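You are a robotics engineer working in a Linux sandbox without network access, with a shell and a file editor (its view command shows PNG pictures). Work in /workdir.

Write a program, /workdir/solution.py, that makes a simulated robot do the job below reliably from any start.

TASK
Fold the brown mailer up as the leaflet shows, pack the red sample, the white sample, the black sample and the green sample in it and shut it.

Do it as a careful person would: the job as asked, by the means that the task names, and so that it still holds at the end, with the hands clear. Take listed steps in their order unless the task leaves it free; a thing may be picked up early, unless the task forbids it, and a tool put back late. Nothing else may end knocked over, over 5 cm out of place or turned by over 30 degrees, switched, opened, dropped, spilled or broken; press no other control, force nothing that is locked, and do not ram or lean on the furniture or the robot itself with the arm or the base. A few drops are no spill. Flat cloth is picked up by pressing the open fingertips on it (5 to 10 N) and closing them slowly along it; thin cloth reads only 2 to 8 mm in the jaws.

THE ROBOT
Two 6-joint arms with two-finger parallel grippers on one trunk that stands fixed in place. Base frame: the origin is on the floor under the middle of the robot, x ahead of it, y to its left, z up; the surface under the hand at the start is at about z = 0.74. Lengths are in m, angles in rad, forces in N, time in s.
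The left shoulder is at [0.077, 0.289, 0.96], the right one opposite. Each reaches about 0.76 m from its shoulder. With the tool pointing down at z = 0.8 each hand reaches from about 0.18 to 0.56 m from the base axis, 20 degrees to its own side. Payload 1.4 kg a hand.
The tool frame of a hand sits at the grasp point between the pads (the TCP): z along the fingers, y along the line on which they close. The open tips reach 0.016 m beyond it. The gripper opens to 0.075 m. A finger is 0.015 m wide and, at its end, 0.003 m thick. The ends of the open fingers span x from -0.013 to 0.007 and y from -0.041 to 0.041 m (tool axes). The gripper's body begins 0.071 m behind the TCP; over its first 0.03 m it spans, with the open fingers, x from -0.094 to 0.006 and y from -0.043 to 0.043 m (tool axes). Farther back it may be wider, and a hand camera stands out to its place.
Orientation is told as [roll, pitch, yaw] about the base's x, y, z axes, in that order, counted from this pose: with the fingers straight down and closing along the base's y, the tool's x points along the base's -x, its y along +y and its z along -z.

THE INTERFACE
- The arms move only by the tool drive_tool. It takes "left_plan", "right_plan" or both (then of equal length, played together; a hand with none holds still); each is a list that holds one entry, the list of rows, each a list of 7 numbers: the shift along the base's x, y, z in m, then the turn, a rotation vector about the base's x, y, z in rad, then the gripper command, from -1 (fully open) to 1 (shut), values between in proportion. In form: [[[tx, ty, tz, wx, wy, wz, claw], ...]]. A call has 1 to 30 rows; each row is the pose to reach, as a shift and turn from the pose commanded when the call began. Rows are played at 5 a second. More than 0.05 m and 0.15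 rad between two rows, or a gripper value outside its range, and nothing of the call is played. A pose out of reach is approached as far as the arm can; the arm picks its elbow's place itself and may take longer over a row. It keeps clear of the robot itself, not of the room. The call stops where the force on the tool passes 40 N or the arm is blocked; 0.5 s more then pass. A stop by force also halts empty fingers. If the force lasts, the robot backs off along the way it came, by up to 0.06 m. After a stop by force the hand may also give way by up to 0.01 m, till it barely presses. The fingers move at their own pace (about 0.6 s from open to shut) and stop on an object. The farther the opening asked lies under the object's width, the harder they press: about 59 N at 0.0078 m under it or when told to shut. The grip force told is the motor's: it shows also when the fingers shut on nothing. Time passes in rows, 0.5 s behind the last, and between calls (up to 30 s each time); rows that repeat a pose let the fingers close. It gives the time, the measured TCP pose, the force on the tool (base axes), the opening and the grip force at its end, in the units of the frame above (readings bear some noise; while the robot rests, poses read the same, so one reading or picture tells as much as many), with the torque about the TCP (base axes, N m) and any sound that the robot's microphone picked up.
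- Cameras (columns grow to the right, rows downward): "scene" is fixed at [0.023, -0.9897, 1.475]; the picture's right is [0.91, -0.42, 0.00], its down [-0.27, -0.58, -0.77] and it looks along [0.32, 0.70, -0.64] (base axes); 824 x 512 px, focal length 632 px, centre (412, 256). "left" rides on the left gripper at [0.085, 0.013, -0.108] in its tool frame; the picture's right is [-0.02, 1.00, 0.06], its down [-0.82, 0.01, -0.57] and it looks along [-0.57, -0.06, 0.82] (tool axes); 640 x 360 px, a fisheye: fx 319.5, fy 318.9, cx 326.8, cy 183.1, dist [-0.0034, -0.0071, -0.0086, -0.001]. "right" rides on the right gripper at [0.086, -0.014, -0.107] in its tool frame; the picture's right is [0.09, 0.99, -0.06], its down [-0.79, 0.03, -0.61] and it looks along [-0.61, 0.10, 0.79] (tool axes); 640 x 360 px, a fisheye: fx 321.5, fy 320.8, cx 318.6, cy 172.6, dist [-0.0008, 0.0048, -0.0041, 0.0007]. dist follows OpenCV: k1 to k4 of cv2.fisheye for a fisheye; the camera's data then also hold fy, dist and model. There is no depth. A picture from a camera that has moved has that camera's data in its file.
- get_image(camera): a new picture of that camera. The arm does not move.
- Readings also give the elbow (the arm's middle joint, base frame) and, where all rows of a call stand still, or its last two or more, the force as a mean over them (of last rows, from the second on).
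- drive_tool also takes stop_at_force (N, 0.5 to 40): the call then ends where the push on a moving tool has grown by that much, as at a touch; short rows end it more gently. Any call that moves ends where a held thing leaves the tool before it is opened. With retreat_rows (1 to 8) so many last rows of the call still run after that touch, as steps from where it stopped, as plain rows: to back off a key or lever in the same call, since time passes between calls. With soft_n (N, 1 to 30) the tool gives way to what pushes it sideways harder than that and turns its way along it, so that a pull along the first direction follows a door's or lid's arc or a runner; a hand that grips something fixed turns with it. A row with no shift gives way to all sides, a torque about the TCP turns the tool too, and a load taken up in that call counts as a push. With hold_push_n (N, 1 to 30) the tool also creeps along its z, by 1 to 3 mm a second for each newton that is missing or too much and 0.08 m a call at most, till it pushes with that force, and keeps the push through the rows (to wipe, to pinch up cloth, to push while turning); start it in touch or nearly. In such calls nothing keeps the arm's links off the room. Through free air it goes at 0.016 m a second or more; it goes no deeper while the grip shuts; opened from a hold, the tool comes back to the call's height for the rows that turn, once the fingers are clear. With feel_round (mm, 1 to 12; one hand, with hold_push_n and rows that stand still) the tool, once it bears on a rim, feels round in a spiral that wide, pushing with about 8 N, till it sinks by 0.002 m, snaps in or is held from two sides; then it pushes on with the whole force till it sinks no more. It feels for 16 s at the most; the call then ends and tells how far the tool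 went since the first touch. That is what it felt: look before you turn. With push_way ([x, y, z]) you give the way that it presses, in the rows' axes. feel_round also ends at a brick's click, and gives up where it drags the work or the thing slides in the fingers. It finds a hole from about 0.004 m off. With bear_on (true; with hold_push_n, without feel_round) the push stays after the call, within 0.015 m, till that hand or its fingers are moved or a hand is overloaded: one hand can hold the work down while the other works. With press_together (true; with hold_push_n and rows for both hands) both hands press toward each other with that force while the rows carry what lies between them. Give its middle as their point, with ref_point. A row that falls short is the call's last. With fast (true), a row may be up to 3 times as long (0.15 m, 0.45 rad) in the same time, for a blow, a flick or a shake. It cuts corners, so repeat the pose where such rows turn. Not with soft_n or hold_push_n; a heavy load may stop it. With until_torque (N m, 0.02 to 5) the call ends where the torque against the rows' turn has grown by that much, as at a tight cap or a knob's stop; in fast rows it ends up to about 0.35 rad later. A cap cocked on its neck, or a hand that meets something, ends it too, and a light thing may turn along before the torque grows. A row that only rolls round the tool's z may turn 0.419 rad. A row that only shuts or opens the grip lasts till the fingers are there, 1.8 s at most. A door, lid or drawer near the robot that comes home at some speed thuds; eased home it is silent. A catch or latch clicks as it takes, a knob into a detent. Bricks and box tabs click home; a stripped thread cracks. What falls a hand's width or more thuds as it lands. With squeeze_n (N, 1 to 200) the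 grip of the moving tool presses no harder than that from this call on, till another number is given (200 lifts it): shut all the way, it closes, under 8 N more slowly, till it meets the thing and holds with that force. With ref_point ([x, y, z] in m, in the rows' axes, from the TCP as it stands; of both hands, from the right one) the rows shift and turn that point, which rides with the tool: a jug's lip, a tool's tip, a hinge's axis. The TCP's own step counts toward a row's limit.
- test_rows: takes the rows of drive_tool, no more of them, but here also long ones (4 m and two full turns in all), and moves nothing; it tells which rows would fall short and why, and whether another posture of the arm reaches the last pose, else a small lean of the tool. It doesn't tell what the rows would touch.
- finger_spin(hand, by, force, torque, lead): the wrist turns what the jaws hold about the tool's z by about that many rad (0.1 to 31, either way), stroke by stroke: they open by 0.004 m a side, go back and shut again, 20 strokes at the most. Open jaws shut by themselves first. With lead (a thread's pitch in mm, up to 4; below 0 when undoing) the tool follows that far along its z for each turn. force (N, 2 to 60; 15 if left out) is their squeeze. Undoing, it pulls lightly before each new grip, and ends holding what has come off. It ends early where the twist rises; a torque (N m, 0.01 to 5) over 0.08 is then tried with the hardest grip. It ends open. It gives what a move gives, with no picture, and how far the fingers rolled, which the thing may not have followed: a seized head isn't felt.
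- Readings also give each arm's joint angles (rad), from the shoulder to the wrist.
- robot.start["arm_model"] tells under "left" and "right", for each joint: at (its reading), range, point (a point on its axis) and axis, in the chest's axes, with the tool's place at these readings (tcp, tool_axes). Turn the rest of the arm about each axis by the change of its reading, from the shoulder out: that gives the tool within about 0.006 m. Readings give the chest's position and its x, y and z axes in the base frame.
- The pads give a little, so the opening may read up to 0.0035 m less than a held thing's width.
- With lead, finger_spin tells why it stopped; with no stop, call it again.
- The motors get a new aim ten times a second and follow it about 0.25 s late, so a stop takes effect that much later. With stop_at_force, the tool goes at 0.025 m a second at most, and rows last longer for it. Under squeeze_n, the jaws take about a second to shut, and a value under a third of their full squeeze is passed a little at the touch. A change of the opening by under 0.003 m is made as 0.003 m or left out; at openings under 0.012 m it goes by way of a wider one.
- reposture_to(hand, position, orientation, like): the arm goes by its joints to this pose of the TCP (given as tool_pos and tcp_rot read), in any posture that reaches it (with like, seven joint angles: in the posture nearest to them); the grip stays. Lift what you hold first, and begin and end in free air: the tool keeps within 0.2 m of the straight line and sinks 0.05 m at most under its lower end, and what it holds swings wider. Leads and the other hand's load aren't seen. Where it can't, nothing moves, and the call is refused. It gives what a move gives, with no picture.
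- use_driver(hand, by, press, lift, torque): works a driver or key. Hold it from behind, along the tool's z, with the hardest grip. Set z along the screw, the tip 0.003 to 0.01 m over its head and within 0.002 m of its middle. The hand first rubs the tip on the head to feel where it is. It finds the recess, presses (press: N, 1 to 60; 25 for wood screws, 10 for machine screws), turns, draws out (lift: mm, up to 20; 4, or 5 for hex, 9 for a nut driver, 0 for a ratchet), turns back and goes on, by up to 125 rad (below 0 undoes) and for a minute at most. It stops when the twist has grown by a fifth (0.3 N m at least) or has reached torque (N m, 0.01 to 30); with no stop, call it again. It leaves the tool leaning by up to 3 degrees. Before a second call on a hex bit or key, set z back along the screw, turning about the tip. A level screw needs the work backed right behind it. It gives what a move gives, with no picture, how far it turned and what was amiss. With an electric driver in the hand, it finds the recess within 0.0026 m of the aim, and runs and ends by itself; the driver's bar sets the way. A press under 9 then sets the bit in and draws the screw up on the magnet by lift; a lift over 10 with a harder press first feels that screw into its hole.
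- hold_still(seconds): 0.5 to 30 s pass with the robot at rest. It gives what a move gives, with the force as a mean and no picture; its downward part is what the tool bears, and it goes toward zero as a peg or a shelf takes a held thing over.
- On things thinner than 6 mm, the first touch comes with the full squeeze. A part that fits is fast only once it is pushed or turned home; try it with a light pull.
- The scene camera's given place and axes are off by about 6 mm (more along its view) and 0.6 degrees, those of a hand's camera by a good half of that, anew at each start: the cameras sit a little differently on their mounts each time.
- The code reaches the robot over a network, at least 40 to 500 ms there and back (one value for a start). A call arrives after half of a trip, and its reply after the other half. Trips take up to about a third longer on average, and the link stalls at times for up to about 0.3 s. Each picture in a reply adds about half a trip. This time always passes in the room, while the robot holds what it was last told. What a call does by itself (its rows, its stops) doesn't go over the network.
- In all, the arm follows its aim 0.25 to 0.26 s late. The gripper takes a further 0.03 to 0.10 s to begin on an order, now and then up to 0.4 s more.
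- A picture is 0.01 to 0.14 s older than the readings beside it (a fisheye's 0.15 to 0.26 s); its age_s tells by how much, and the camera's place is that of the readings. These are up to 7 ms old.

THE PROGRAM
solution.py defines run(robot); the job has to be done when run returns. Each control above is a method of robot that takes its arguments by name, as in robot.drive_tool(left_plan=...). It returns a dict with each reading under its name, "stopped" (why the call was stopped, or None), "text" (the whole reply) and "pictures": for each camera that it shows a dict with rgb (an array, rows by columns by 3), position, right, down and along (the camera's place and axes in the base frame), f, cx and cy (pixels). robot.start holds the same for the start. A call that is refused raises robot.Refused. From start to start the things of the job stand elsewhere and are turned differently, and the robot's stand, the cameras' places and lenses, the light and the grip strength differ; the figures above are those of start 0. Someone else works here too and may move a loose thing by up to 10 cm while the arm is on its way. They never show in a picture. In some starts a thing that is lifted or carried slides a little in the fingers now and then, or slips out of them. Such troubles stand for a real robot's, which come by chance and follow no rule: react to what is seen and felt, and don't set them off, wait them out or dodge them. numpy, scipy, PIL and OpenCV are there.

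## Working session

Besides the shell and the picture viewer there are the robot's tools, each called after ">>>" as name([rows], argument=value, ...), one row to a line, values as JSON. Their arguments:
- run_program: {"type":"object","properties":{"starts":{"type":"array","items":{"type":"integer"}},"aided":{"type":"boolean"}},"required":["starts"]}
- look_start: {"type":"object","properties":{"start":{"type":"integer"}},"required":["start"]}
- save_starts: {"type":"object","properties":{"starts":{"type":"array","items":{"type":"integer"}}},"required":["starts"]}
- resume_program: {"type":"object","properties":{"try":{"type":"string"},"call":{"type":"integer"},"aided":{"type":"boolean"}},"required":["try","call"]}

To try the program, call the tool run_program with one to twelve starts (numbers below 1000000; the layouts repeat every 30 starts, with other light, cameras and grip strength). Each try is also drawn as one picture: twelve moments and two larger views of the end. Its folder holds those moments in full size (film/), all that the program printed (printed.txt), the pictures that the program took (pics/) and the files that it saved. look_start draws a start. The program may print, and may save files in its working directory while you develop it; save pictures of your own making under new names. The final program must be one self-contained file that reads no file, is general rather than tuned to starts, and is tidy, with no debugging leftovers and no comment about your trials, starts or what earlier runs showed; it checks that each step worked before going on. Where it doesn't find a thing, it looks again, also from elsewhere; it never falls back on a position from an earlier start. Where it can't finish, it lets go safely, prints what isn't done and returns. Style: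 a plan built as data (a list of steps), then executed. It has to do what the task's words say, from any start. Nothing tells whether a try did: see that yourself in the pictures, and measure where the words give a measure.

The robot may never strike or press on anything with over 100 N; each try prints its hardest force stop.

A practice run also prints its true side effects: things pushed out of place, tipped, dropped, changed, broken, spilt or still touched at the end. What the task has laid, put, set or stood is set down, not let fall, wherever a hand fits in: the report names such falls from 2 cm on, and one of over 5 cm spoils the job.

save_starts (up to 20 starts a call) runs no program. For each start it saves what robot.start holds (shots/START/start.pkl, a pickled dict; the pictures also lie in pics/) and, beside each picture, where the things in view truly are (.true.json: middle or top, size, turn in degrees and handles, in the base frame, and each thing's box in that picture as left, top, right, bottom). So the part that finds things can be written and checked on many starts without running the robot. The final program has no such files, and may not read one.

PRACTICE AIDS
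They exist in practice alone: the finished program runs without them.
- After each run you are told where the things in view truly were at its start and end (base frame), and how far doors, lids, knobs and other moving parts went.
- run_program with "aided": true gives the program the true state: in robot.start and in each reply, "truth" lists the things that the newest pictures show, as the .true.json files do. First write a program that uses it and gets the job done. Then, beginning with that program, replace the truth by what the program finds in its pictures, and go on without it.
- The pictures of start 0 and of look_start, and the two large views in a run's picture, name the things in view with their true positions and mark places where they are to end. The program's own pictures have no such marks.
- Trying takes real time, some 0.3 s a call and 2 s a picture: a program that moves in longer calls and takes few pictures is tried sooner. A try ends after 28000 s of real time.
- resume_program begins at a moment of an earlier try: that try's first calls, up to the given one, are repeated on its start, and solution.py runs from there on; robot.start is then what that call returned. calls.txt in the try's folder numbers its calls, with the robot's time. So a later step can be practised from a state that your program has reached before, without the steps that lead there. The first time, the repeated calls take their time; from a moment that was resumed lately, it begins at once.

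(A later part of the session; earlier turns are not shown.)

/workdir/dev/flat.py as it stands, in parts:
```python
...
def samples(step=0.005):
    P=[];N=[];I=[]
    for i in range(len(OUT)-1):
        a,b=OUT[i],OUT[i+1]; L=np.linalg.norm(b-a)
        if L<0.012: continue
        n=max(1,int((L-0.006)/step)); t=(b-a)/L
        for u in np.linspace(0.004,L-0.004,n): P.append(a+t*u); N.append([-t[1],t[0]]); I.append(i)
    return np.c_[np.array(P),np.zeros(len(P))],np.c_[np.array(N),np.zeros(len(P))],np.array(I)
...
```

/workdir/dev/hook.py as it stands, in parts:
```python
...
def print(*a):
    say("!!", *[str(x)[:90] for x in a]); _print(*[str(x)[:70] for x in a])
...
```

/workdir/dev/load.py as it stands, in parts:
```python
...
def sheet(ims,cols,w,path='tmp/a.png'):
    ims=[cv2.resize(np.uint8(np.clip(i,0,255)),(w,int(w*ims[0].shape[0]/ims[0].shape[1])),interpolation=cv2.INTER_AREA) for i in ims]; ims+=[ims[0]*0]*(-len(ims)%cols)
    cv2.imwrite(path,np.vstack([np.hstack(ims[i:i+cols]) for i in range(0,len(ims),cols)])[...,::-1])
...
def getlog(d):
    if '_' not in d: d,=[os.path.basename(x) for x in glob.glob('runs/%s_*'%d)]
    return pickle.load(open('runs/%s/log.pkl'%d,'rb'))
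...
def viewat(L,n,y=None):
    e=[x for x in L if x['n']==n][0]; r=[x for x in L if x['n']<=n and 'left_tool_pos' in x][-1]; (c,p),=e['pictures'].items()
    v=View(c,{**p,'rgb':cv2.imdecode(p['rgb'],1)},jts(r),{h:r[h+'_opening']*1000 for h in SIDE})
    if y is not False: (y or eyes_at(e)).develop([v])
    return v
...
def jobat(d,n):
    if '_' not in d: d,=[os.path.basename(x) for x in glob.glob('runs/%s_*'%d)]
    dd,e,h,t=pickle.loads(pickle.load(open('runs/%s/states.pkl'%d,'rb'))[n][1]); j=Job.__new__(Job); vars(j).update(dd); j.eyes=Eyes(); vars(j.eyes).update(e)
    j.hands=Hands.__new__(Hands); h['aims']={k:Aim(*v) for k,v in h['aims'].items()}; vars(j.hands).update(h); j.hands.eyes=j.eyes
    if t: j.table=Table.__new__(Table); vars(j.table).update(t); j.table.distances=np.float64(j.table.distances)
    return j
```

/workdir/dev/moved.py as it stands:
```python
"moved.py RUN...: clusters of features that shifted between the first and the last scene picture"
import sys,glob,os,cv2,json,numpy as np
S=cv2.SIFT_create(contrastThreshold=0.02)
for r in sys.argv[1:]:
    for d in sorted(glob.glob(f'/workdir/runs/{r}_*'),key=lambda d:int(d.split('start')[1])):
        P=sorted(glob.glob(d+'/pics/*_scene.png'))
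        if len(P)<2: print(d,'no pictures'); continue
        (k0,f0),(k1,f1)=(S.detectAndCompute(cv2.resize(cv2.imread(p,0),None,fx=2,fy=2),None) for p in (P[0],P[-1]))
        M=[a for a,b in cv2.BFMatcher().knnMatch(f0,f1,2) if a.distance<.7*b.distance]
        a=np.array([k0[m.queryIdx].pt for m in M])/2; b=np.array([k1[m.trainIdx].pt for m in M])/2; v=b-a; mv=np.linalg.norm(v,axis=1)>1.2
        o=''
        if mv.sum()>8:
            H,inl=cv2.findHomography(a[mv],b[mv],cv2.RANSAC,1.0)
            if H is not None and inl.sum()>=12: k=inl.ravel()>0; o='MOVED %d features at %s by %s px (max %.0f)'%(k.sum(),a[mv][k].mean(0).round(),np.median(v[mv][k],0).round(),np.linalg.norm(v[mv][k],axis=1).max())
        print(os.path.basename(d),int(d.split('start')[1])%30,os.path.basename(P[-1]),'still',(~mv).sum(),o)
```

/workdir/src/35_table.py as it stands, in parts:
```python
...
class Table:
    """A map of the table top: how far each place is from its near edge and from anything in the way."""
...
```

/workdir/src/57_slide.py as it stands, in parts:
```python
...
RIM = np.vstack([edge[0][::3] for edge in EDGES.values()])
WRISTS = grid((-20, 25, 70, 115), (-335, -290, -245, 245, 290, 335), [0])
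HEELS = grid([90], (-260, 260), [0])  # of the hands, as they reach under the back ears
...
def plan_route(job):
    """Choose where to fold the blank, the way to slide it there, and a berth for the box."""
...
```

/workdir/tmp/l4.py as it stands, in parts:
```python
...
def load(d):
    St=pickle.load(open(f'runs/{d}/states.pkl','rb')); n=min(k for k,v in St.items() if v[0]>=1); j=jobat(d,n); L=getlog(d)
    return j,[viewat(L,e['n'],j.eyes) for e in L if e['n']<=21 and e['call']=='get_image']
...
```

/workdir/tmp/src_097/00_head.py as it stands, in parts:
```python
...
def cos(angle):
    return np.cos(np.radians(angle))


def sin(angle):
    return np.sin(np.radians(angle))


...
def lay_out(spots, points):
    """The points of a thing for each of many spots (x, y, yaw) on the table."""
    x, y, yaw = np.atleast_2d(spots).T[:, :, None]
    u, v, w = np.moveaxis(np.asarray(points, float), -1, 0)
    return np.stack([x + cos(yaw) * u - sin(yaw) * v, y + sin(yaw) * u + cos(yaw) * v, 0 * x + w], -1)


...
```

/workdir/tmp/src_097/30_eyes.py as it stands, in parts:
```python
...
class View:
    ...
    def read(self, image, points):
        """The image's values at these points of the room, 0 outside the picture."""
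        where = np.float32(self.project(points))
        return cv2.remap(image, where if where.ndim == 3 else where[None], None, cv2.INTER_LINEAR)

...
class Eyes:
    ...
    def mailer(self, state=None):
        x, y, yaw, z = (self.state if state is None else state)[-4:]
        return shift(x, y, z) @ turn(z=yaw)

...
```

```bash
cd /workdir; python dev/moved.py 100 | grep -E "MOVED [0-9]{3}"; cat runs/100_start171/out.txt | cut -c1-150 | uniq | head -44; dev/tr 100_start171 345 400 | grep berth | cut -c1-130
```

```text
100_start165 15 415_scene.png still 837 MOVED 210 features at [667. 291.] by [ 2. -2.] px (max 7)
100_start171 21 573_scene.png still 545 MOVED 492 features at [646. 262.] by [32.  5.] px (max 42)
#21 29s 0 find the mailer and the  | [389  19 -17 744] err[ 1.2 -0.3 -0.4  2.2]
#43 104s 1 move samples out of the  | [389  19 -17 744] err[ 1.2 -0.3 -0.4  2.2]
#50 114s 2 slide the mailer between | [393  -6  -5 744] err[ 0.8  0.2 -0.2  2.2]
#68 145s 3 look at the mailer close | [393  -5  -5 744] err[ 1.1  0.8 -0.2  1.9]
#78 171s 4 fold the left front ear | [393  -6  -5 744] err[ 1.   1.2 -0.2  1.9] lfe90
#84 191s 5 fold the left back ear | [393  -6  -5 744] err[ 1.   2.2 -0.2  1.9] lbe90
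   gauge left top 24 true 16.0
#90 205s 6 curl the left side | [393  -6  -5 744] err[ 1.   2.2 -0.2  1.9] lT16 lI7
#101 234s 7 fold the right front ear | [394  -7  -5 744] err[ 0.8  0.6 -0.3  1.9] rfe90
   #102 stopped in row 8 (right hand): the force on the tool passed its limit at 40 N (t
!! fold the right back ear: stopped in row 8 (right hand): the force on the tool passed its l
#122 282s 8 fold the right back ear | [395  -5  -6 744] err[1.5 1.1 0.3 1.9] rbe90
   gauge right top 24 true 16.9
#128 296s 9 curl the right side | [395  -5  -6 744] err[1.5 1.1 0.3 1.9] rT17 rI7
   #162 heard: click, click
#169 424s 10 stand the walls up and l | [396  -7  -5 744] err[ 1.6  0.4 -0.1  1.9] F90 rO90 rT84 rI95
   #175 heard: click, click
#182 459s 11 lock the left side | [397  -7  -6 744] err[ 1.7  0.6 -0.6  1.9] lO90 lT90 lI89
#190 476s 12 set the box straight for | [381 -10  -2 744] err[1.7 0.8 0.4 1.9]
   spy red False None true [ 376.  319. -161.  750.]
!! pack the red sample: the red sample is not where it was seen
#236 563s 13 pack the red sample | [378  -3  -3 744] err[ 1.2  0.3 -0.3  1.9]
#265 622s 14 pack the white sample | [376 -10  -2 744] err[1.7 0.4 0.2 1.9]
#294 680s 15 pack the black sample | [374 -13  -1 744] err[1.6 0.5 0.5 1.9]
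#323 738s 16 pack the green sample | [372 -10  -1 744] err[ 1.4  1.  -0.4  1.9]
!! set the box straight for shutting: the box does not follow the hand
#545 1217s 17 set the box straight for | [371 -13  -2 744] err[1.8 1.  0.4 1.9] B90 rT80 rI99
!! Not done: set the box straight for shutting; fold the wings and the flap; shut the lid
real 1590s cpu 48s
349 berth_box R -5,-100,37 g9  | gre(352,33,753,88,0)
350 berth_box L -131,278,187 g74 R -11,-99,37 g9  |
351 berth_box R -13,-101,99 g40  |
362 berth_box R -6,-101,35 g9  |
363 berth_box L -130,279,187 g74 R -13,-100,35 g9  | red(405,29,752,-92,0)
364 berth_box R -14,-101,99 g40  |
370 berth_box R -6,-100,36 g9  |
371 berth_box L -130,278,185 g74 R -13,-100,37 g9  |
372 berth_box R -13,-102,100 g40  |
378 berth_box R -5,-100,36 g9  |
379 berth_box L -131,278,186 g74 R -12,-99,37 g9  |
380 berth_box R -14,-102,99 g40  |
386 berth_box R -5,-100,36 g9  |
387 berth_box L -130,278,187 g74 R -12,-100,36 g9  |
388 berth_box R -12,-102,99 g40  |
399 berth_box R -4,-100,37 g9  |
400 berth_box L -128,278,187 g74 R -12,-99,37 g9  |
```

```bash
cd /workdir && cat > tmp/l1.py <<'E'
exec(open('dev/load.py').read())
B=pickle.load(open('tmp/boards.pkl','rb')); ims=[]
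for d in sys.argv[1:]:
    St=pickle.load(open(f'runs/{d}/states.pkl','rb')); j=jobat(d,min(n for n,v in St.items() if v[0]>=1)); p=B[int(d.split('start')[1])%30][1]
    L=getlog(d); V=[viewat(L,e['n'],j.eyes) for e in L if e['n']<=21 and e['call']=='get_image']
    T=j.table=Table(V,j.eyes.mailer(),list(j.samples.values())); plan_route(j)
    u=np.array([cos(p[2]),sin(p[2])]); n=np.array([-u[1],u[0]]); C=[p[:2],p[:2]+420*u,p[:2]+420*u+150*n,p[:2]+150*n]
    im=np.dstack([np.clip(T.distances*3,0,255)]*2+[np.clip(abs(T.distances)*3,0,255)])[::-1,::-1].copy(); im=cv2.resize(im,None,fx=2,fy=2)
    def P(p): return int(2*(len(T.Y)-1-(p[1]+800)/5)),int(2*(len(T.X)-1-(p[0]-60)/5))
    cv2.polylines(im,[np.int32([P(c) for c in C])],True,(255,0,0))
    for c in lay_out(j.route[-1],np.vstack([WRISTS,HEELS]))[0]: cv2.circle(im,P(c),2,(0,200,0),-1)
    for c in lay_out(j.route[-1],RIM)[0]: cv2.circle(im,P(c),1,(160,100,0),-1)
    print(d,j.berth,j.route[-1]); ims.append(im)
sheet(ims,2,642)
E
python tmp/l1.py 100_start171 097_start141 090_start111 084_start51 100_start165 100_start151
```

```text
100_start171 [380. -18.  -2.] [390.  -6.  -4.]
097_start141 [382.  18.  -2.] [390.  60.  -4.]
090_start111 [380. -18.  -2.] [386.  60.  -2.]
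084_start51 [382.   6.  -2.] [386.  54.  -2.]
100_start165 [380.   0.  -2.] [378.   6.   0.]
100_start151 [390.   0.   0.] [390.  60.   4.]
```

View /workdir/tmp/a.png

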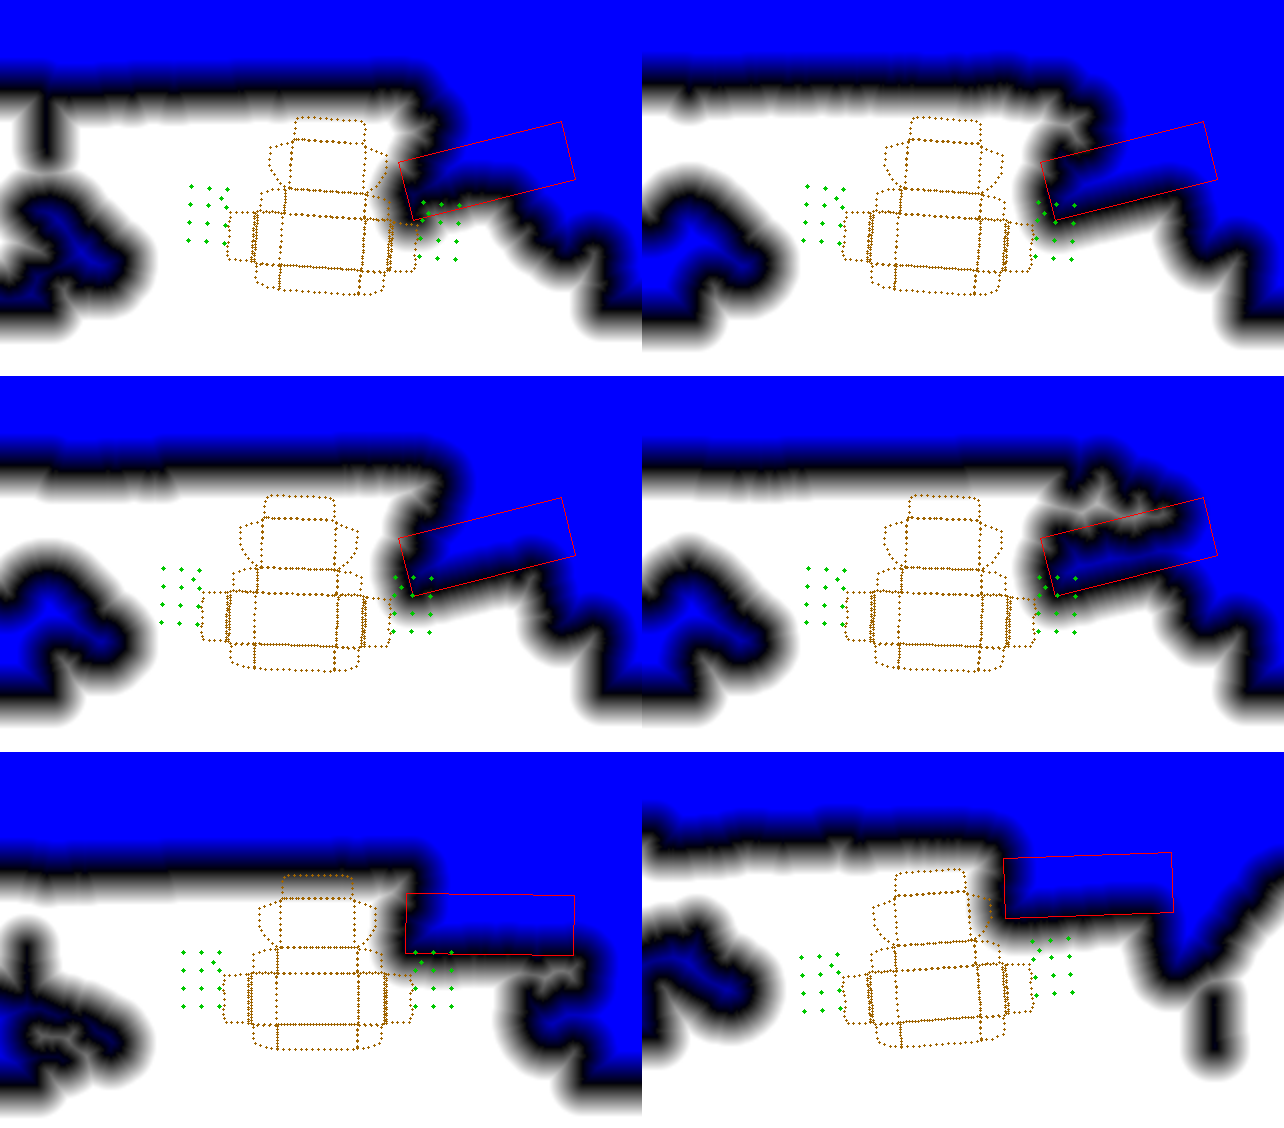

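```bash
cd /workdir && wc -l src/*.py && cat src/57_slide.py
```

```text
  102 src/00_head.py
   85 src/10_arm.py
   73 src/20_mailer.py
  295 src/30_eyes.py
  151 src/35_table.py
  162 src/40_hands.py
  157 src/50_job.py
  176 src/55_carry.py
  125 src/57_slide.py
  281 src/60_fold.py
  134 src/70_lid.py
   44 src/80_plan.py
 1785 total
# ---------------------------------------------------------------- sliding the blank to where both hands reach it

BEST_SPOT = np.array([390, 0, 0])
RIM = np.vstack([edge[0][::3] for edge in EDGES.values()])
WRISTS = grid((-20, 25, 70, 115), (-335, -290, -245, 245, 290, 335), [0])
HEELS = grid([90], (-260, 260), [0])  # of the hands, as they reach under the back ears
FINGERS = np.vstack([grid(range(-135, 330, 15), range(-180, 181, 15), [0]), grid(range(-45, 20, 15), range(-315, 316, 15), [0]),
                     grid(range(-30, 50, 15), range(-255, 256, 15), [0])])
FRONT_EARS, EAR_ROOM = grid([-90], (-166, 166), [0]), 282
HUB = 70


def glide(start, end, shares):
    """Spots of the blank on its way between two spots, as it turns about its hub."""
    start, end = (in_room(spot, HUB, 0, 0) for spot in (start, end))
    return np.array([in_room(start + (end - start) * share, -HUB, 0, 0) for share in shares])


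def spots_along(route):
    return np.vstack([glide(a, b, np.linspace(0, 1, 2 + int(norm((b - a) * (1, 1, 4)) / 15))) for a, b in zip(route, route[1:])])


def plan_route(job):
    """Choose where to fold the blank, the way to slide it there, and a berth for the box."""
    table, start = job.table, job.eyes.spot

    def pinch(spots, points, wanted):
        return np.maximum(wanted - table.room(lay_out(spots, points)), 0).max(1)

    spots = BEST_SPOT + grid(np.arange(-24, 25, 4), np.arange(-72, 73, 6), np.arange(-6, 7, 2))
    overhang = np.maximum(18 - table.inset(lay_out(spots, FRONT_EARS)).min(1), 0)
    awkward = (((spots - BEST_SPOT) / (5, 12, 1.5)) ** 2).sum(1) + pinch(spots, WRISTS, 30)
    cramped = np.maximum(EAR_ROOM + 6 - lay_out(spots, FRONT_EARS)[..., 0].min(1), 0)
    job.berth = BEST_SPOT + np.clip(spots[awkward.argmin()] - BEST_SPOT, (-10, -24, -2), (2, 24, 2))
    crowded = 2 * pinch(spots, RIM, 22) + 10 * (table.room(lay_out(spots, RIM)) < 5).sum(1) + pinch(spots, HEELS, 10)
    end = spots[np.argmin(awkward + overhang + 30 * cramped + crowded)]
    routes = [[start, end]]
    for x, y in grid(np.arange(360, 500, 20), np.arange(-80, 161, 20)):
        routes.append([start, *(in_room((x, y, yaw), -HUB, 0, 0) for yaw in (start[2], end[2])), end])

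    def cost(route):
        way = spots_along(route)
        return len(way) + 5 * len(route) + 3 * pinch(way, RIM, 30).max() + max(120 - lay_out(way, RIM)[..., 0].min(), 0)

    job.route = min(routes, key=cost)


def make_room(job):
    """Move aside each sample that the blank or the folding hands would meet."""
    take_stock(job)
    plan_route(job)
    swept = cKDTree(np.vstack([*lay_out(spots_along(job.route), np.vstack([RIM, card_points({}, 20)]))])[:, :2])
    worked = cKDTree(lay_out(job.route[-1], FINGERS)[0, :, :2])

    def leeway(points):
        return np.minimum(swept.query(points[:, :2])[0] - 25, worked.query(points[:, :2])[0] - 20)

    in_the_way = [colour for colour, spot in job.samples.items() if leeway(sample_points(spot)[0]).min() < 0]
    in_the_way.sort(key=lambda colour: abs(job.samples[colour][1]))
    while in_the_way:
        colour = in_the_way.pop()
        spot = job.samples[colour]
        hand = job.nearer_hand(spot)
        places = grid(np.arange(250, 580, 15), SIDE[hand] * np.arange(150, 520, 15))
        free = np.min([leeway(places) - 35, job.table.inset(places) - 42, job.table.room(places) - 60], 0)
        apart = {name: norm(places - other[:2], axis=1) - 85 for name, other in job.samples.items() if name != colour}
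        room = np.min([free, *apart.values()], 0)
        if any(job.nearer_hand(job.samples[name]) == hand for name in in_the_way):  # these will want a place too
            later = np.min([free, *(gap for name, gap in apart.items() if name not in in_the_way)], 0)
            room = np.minimum(room, np.minimum(later, norm(places[:, None] - places, axis=2) - 85).max(1))
        costs = norm(places - spot[:2], axis=1) / 2 + norm(places - (400, SIDE[hand] * 300), axis=1) - 3 * np.minimum(room, 25)
        choices = [places[some][costs[some].argsort()[:60:3]] for some in ((room > least) for least in (0, -8, -16, -24))]
        move_sample(job, colour, *([np.r_[place, spot[2] + yaw] for place in best for yaw in (0, 40, -40, 80, -80)]
                                   for best in choices))


def drag(job, start, end):
    """Press both fingertips on the card and take it from one spot to the other."""
    flat = card_points(job.folds, 12)
    flat = flat[flat[:, 2] < 1]
    tree = cKDTree(flat)
    flat = flat[tree.query_ball_point(flat, 46, return_length=True) >= 43]
    tracks = lay_out(glide(start, end, np.linspace(0, 1, 7)), flat + (0, 0, job.eyes.table + CARD))
    downs, pulls, ups = {}, {}, {}
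    for hand, side in SIDE.items():
        costs = norm((tracks[..., :2] - (380, side * 115)) * (1, 1.5), axis=-1) + 5 * np.maximum(50 - job.table.inset(tracks), 0)
        track = tracks[:, costs.max(0).argmin()]
        lean = tilt(side * 22, 8)
        downs[hand] = [aim(track[0] + (0, 0, z), lean, force=(0, 0, -push)) for z, push in ((60, 0), (8, 0), (2, 0), (0, 8))]
        pulls[hand] = [aim(b, lean, force=5 * (b - a) / (norm(b - a) + 0.1) - (0, 0, 8)) for a, b in zip(track, track[1:])]
        ups[hand] = [aim(track[-1] + (0, 0, z), lean) for z in (0, 10, 70)]
    job.hands.move(downs)
    job.hands.move(pulls, 60, 0.2)
    job.hands.move(ups)


def slide_blank(job):
    while len(job.route) > 1:
        goal = job.route[1]
        for drags in range(12):
            start = job.eyes.spot
            off = in_room(goal, HUB, 0, 0) - in_room(start, HUB, 0, 0)
            leeway = 3 if len(job.route) > 2 else max(1, drags / 4)
            cramped = len(job.route) == 2 and lay_out(start, FRONT_EARS)[..., 0].min() < EAR_ROOM
            if all(abs(off) < leeway * np.array([6, 9, 3])) and not cramped:
                break
            end = glide(start, goal, [min(1, 130 / norm(off * (1, 1, 3.5)))])[0]
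            drag(job, start, end)
            job.eyes.state[Eyes.SPOT] = end
            job.visit(SURVEY[1], np.eye(4))
            job.locate(job.look())
        else:
            raise Trouble("the blank does not follow the fingers")
        del job.route[0]


def calibrate(job):
    """Learn the arms' errors anew, in attitudes like those of the folding."""
    views = []
    for goal in CLOSE_UPS + [LOOKOUT]:
        job.visit(goal)
        views += job.look(SIDE)
    need(job.eyes.fit(views, job.folds, learn=True) > 0.6, "the blank is not where it was")
```

```bash
cd /workdir && cat src/60_fold.py
```

```text
# ---------------------------------------------------------------- folding the box

EARS = {"front": (-90, -11), "back": (82, 20)}  # where the finger meets each, and the hand's lean
OVER_EARS = aim((-80, 125, 160), tilt(0, -6, -10), WIDEST)


def pin(place, attitude, force):
    return [aim((*place, z), attitude, force=(0, 0, -push)) for z, push in ((80, 0), (8, 0), (2, 0), (2, force))]


def pin_blank(job, hand):
    """Hold the blank down with this hand, unless it does so already, and see where it lies."""
    if job.hands.aims[hand].wrench[2] > -20:
        job.visit(LOOKOUT, hands=[OTHER[hand]])
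        job.go(hand, pin((0, 30), tilt(25), 24))
        job.locate(job.look([OTHER[hand], "scene"]), lying_flat(job))


def lying_flat(job):
    return [name for name, pose in panel_poses(job.folds).items() if np.allclose(pose, np.eye(4))]


def round_crease(x, y, z, angle, radius, inward, push=0, down=0, rise=0, lean=0, gap=0, point=(2, -3, 16)):
    """A fingertip on a circle about a crease that runs along x, pushing toward the crease."""
    return aim((x, y + radius * cos(angle), z + radius * sin(angle) + rise), tilt(inward, lean), gap, point,
               (0, -push * cos(angle), -down - push * sin(angle)))


def pry(at, length, inward, follow, top, rise):
    """Push on a flat panel's cut edge, and lift it by friction while the finger tips along with it."""
    path = [at(0, length + 7, inward, rise=height) for height in (60, 25, 10, 3)]
    for out, push, down in ((6, 0, 2), (0, 5, 2.5), (0, 2, 6), (0, 6, 5)):
        path += [at(0, length + out, inward, push, down)] * 3
    path += [at(0, length, inward, 6, 1), at(2, length, inward, 6)]
    return path + [at(angle, length, inward - follow * angle, 6, rise=rise * min(1, angle / 30))
                   for angle in np.linspace(7, top, 6)]


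def fold_ear(job, hand, end):
    """Pry an ear off the table, slide under it and fold it right over, so that it springs back to upright."""
    pin_blank(job, OTHER[hand])
    x, lean = EARS[end]
    edge = partial(round_crease, x, 100, -CARD / 2, lean=4 * (end == "back"))

    def under(angle, radius=44, down=0, point=(2, -3, 16)):
        return round_crease(x, 100, 0, angle, radius, np.interp(angle, (30, 110), (45, 0)), 0, down, 0, lean, 0, point)

    job.go(hand, pry(edge, 60, 3, 0.46, 50, 0)
           + [edge(50, 73, -20), edge(25, 76, 20, lean=max(lean, 0)), under(7, 74, point=(2, 3, 16))])
    job.go(hand, [under(5, 66), under(6, 58), under(8, 50), under(17, 47),
                  *map(under, (35, 60, 85, 110, 135, 152, 161, 166, 169)), under(171, down=1.5), under(172, down=3.5),
                  *[under(174, down=6)] * 3, *map(under, (160, 135, 110)), under(100, 80)])
    job.folds[f"{hand} {end} ear"] = 88


def ear_stands(job, hand, end):
    job.visit(OVER_EARS, hands=[hand])
    return job.gauge(job.look([hand, "scene"]), f"{hand} {end} ear", 0, 104, 8) > 60


def curl_side(job, hand):
    """Bend the end of a side up a little, so that a finger can get under it later."""
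    pin_blank(job, OTHER[hand])
    edge = partial(round_crease, -30, 168, -CARD / 2, gap=WIDEST, point=(2, WIDEST / 2, 16))
    job.go(hand, pry(edge, 66, 6, 0.6, 62, 8), wait=1)
    job.go(hand, [edge(62, 80, -31, rise=8), edge(40, 96, 0, rise=40)])
    job.folds[f"{hand} top"] = 8


def side_curls(job, hand):
    job.visit(LOOKOUT, hands=[hand])
    return job.gauge(job.look([hand, "scene"]), f"{hand} top", 0, 30, 2) > 8


def on_ear(end, wall, lean, gap=0, rise=0, ear=88, down=0, torque=0):
    """The fingers on an upright ear of the front or back wall, by which they turn that wall."""
    way, reach, height = (1, 48, 35) if end == "back" else (-1, 28, 42)
    bend = turn(y=-way * wall) @ turn(x=ear - 90)
    return aim(carry(shift(64 * way, 100) @ bend, (reach * way, 0, height)), bend @ tilt(0, lean), gap, (0, 0, 4 + rise),
               (0, 0, -down), (0, -way * torque, 0))


# The hand's lean against the wall, the angle to bend the wall to, and the seconds there.
FRONT_STROKES = [(10, 40, 2), (38, 68, 2), (60, 88, 8)]
HOLDING_LEAN = -35
HOLDING_ANGLE = 85  # of the back wall; if it leans inward, the side catches on the lid's wing


def kept(end, angle, seconds):
    """The angle that a wall keeps after it was held at this one. The lid weighs on the back wall."""
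    return (angle - (8 if end == "front" else 20)) * np.interp(seconds, (2, 8), (0.58, 0.63))


def ear_pose(job, end, wall, lean):
    return placed(job.eyes.mailer(), on_ear(end, wall, lean), SIDE["right"]).pose


def joint_margin(job, end, wall, lean):
    return job.eyes.joints("right", ear_pose(job, end, wall, lean))[1]


def back_lean(job):
    """The least lean against the back wall with which the hand reaches its ear."""
    wall = job.folds["back"]
    stretch = sum(joint_margin(job, "back", wall, more - wall) < 4 for more in range(-3, 20))
    return max(stretch - 3 - wall, HOLDING_LEAN)


def lift_wall(job, end, lean, top, seconds):
    start = job.folds[end]
    at = partial(on_ear, end, lean=lean)
    ear = 76 if end == "back" else 72
    job.go("right", [on_ear(end, start, lean + 7 * (end == "back"), 30, 45), at(start, gap=30)] + [at(start)] * 3)
    job.holds_card("right", f"{end} ear")
    job.go("right", [at(start + (top - start) * share, ear=88 + (ear - 88) * min(1, 1.5 * share), down=3, torque=220)
                     for share in np.linspace(0.1, 1, 5)], wait=seconds)


def crease_wall(job, end, lean, top, seconds):
    lift_wall(job, end, lean, top, seconds)
    rest = job.folds[end] = kept(end, top, seconds)
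    at = partial(on_ear, end, rest, lean)
    job.go("right", [on_ear(end, (top + rest) / 2, lean, ear=82), at(), at(30), at(30), at(30, 30)])


def crease_walls(job):
    """Bend the front and back walls up by their right ears, in strokes that the arm has room for."""
    job.go("right", [aim((-90, 120, 120), gap=30)])
    for lean, top, seconds in FRONT_STROKES:
        if job.folds["front"] < kept("front", top, seconds) - 8:
            poses = [ear_pose(job, "front", job.folds["front"], lean - less) for less in range(15)]
            lean -= sum(job.eyes.before_trunk("right", pose, 30) < -2 for pose in poses)
            top -= sum(joint_margin(job, "front", top - less, lean) < 4 for less in range(10))
            crease_wall(job, "front", lean, top, seconds)
    for _ in range(4):
        lean = back_lean(job)
        if lean > HOLDING_LEAN + 1:
            crease_wall(job, "back", lean, min(62 - lean, 86), 3)


def on_ears(wall, rise=0, push=0, down=0):
    """The slanting edge of one open finger on the front ear."""
    place = carry(shift(-64, 100, rise) @ turn(y=wall), (-58, 0, 26))
    return aim(place, tilt(42, 0, 90), 66, (-16, 36.5, -3.3), (push, 0, -down))


def across_ears(gap):
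    """The slanting edges of both fingers on the ears of the upright walls, which follow the gap by friction."""
    return aim((0, 100, 58), tilt(42, 0, 90), gap, (-16, 0, -3.3), (0, 0, -20))


def stand_walls(job):
    """Stand both walls up, and leave the left hand holding them by their ears."""
    lean = back_lean(job)
    lift_wall(job, "back", lean, HOLDING_ANGLE, 0)
    back = partial(on_ear, "back", HOLDING_ANGLE, lean)
    job.go("right", [back(ear=76, down=12, torque=220)])
    job.go("left", [aim((-12, 8, z), tilt(22, 24)) for z in (2, 100)] + [aim((-40, 100, 120), tilt(30, 0, 45), 66)])
    for push in (4, 5, 6):
        job.go("left", [on_ears(55, 35)], wait=0.2)
        slant = job.gauge(job.look(["left"]), "front", 36, 60, 1) - 1
        job.go("left", [on_ears(slant, 12), on_ears(slant, 5), on_ears(slant, 2), on_ears(slant + 1, 0, push / 2, 3),
                        on_ears(slant + 4, 0, push, 6), on_ears(slant + 16, 0, push, 9), on_ears(78, 0, push - 1, 11),
                        on_ears(86, 0, 1.5, 13), on_ears(90, 0, 0, 14)], wait=0.4)
        if norm(job.hands.shortfall("left")[:2]) < 12:
            break
        job.go("left", [on_ears(80), on_ears(70, 35)])
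    else:
        raise Trouble("the front wall does not come up")
    job.go("left", [across_ears(66), across_ears(62)], wait=0.4)
    job.go("right", [back(ear=80), back(ear=95), back(ear=92), back(30, ear=92), back(30, ear=92), back(30, 50, ear=92),
                     aim((-8, 200, 125), tilt(20, 30))])
    job.folds.update(front=90, back=90)
    views = job.look(["left"])
    for end in EARS:
        need(job.gauge(views, end, 30, 90, 20) > 80, f"the {end} wall has sprung back")


def astride(gap, z, y=99.7, down=0, x=22):
    """The fingers on both faces of a side. They slant, so that the palm meets its top as they near the floor."""
    return aim((x, y, z), tilt(0, 44), gap, force=(0, 0, -down), contact=(6, 0, -50))


def pushing(y, z, inward, lean, gap=0, force=(0, 0, 0)):
    """The tip of the inner finger at a place beside or over a side."""
    return aim((-8, y, z), tilt(inward) @ tilt(0, lean), gap, (2, -gap / 2 - 2, 15), force)


def raising(angle, radius, *rest):
    return pushing(103 + radius * cos(angle) + 2 * sin(angle), radius * sin(angle) - 2 * cos(angle), *rest)


def rolling(angle, radius, gap, push=2):
    return pushing(98 + radius * cos(angle) + 2 * sin(angle), 65 + radius * sin(angle) - 2 * cos(angle), 0, 27, gap,
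                   (0, -push * sin(angle), push * cos(angle)))


def side_folds(hand, *angles):
    return {f"{hand} {part}": angle for part, angle in zip(("outer", "top", "inner"), angles)}


def roll_side(job, hand):
    """Raise a side, roll it over the ears, pinch it flat and press its tabs home."""
    path = [pushing(*row, 10) for row in ((244, 110, 12), (243, 18, 12), (242, 10, 14), (240, 7, 16), (230, 7, 22),
                                          (220, 7, 26))]
    path += [raising(*row) for row in ((18.5, 113, 28, 10), (40, 105, 32, 20), (65, 98, 25, 27, 20),
                                       (80, 102, 15, 27, 45), (92, 106, 8, 27, 70))]
    job.go(hand, path + [rolling(115, 42, 75), rolling(140, 42, 75), rolling(160, 42, 75), rolling(180, 44, 72)])
    job.go(hand, [rolling(200, 46, 65), rolling(220, 48, 52), rolling(235, 52, 42, 0),
                  astride(36, 16, 88, 2), astride(34, 10, 90, 5)], speed=55, wait=0.4)
    job.hands.heard = ""
    for press in (14, 16, 18, 18, 18):
        job.go(hand, [astride(0, 11, down=2)], wait=1)
        if 5 < job.hands.gap(hand) < 16:
            job.go(hand, [astride(0, 11, down=2)] * 4 + [astride(0, 7, down=6), astride(0, 7, down=press)], wait=0.8,
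                   squeeze=7)
            job.go(hand, [astride(13, 7, down=press)], wait=0.8)  # the tabs spring inward to their slots
            if "click" in job.hands.heard:
                break
        job.go(hand, [astride(13, 9), *[astride(22, 9, 95)] * 2, astride(22, 9, 95, 5)], wait=0.4, squeeze=FULL_SQUEEZE)
    else:
        job.go(hand, [rolling(*row, 0) for row in ((235, 52, 42), (220, 48, 52), (200, 46, 65), (180, 44, 75), (130, 60, 75))])
        raise Trouble(f"the tabs of the {hand} side have not clicked home")
    job.folds.update(side_folds(hand, 90, 90, 90))
    leave_side(job, hand)


def leave_side(job, hand):
    job.go(hand, [astride(13, 8, down=2), *[astride(30, 8, 97)] * 2, astride(30, 85, 97)], squeeze=FULL_SQUEEZE)


def lock_first_side(job):
    need(job.folds["right inner"] < 45, "the right side has sprung back half rolled")
    job.visit(LOOKOUT)
    job.go("left", pin((-12, 8), tilt(22, 24), 15))
    crease_walls(job)
    stand_walls(job)
    roll_side(job, "right")
    job.go("left", [on_ears(90), on_ears(90, 30), aim((-20, 180, 120), tilt(22, 10, 45))])


def lock_second_side(job):
    need(job.folds["left inner"] < 45, "the left side has sprung back half rolled")
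    if abs(job.eyes.spot[2]) > 9:
        berth_box(job, 2)
    job.go("right", [astride(36, 90), astride(36, 20), astride(36, 12), astride(0, 12)], wait=0.8, squeeze=SQUEEZE)
    job.go("right", [astride(0, 7, down=6), astride(0, 7, down=13)])
    job.hands.squeeze = FULL_SQUEEZE
    roll_side(job, "left")
    leave_side(job, "right")


def side_stands(hand, job):
    """Tell a locked side from one that lies flat or has sprung half open; the walls spring back with the first."""
    slants = grid((0, 18, 35, 51), (0, 20, 32, 44)) if hand == "right" else [(90, 90)]
    loose = [{**side_folds(hand, *angles), "front": front, "back": back}
             for angles in ((0, 16, 6), (12, 18, 28), (14, 34, 64), (48, 38, 62)) for front, back in slants]
    job.inspect(loose + [{**side_folds(hand, 90, 90, 90), "front": 90, "back": 90}])
    return job.folds[f"{hand} outer"] > 80


def at_berth(job, leeway):
    return all(abs(job.eyes.spot - job.berth) < leeway * np.array([5, 10, 2.5]))


def berth_box(job, leeway=1):
    """Take the box by a side and slide it to where both hands reach its lid."""
    at = partial(astride, x=-14)
    for _ in range(4):
        if at_berth(job, leeway):
            return
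        hand = "left" if job.eyes.spot[1] + job.berth[1] > 0 and job.folds["left outer"] > 80 else "right"
        job.visit(HOME, np.eye(4), [OTHER[hand]])
        job.go(hand, [at(40, 100), at(40, 38), at(0, 38)], wait=0.8, squeeze=SQUEEZE)
        job.eyes.state[Eyes.SPOT] = job.berth
        job.go(hand, [at(0, 39)], speed=60, wait=0.2)
        job.go(hand, [at(40, 38)] * 3 + [at(40, 100)], squeeze=FULL_SQUEEZE)
        job.inspect()
    raise Trouble("the box does not follow the hand")
```

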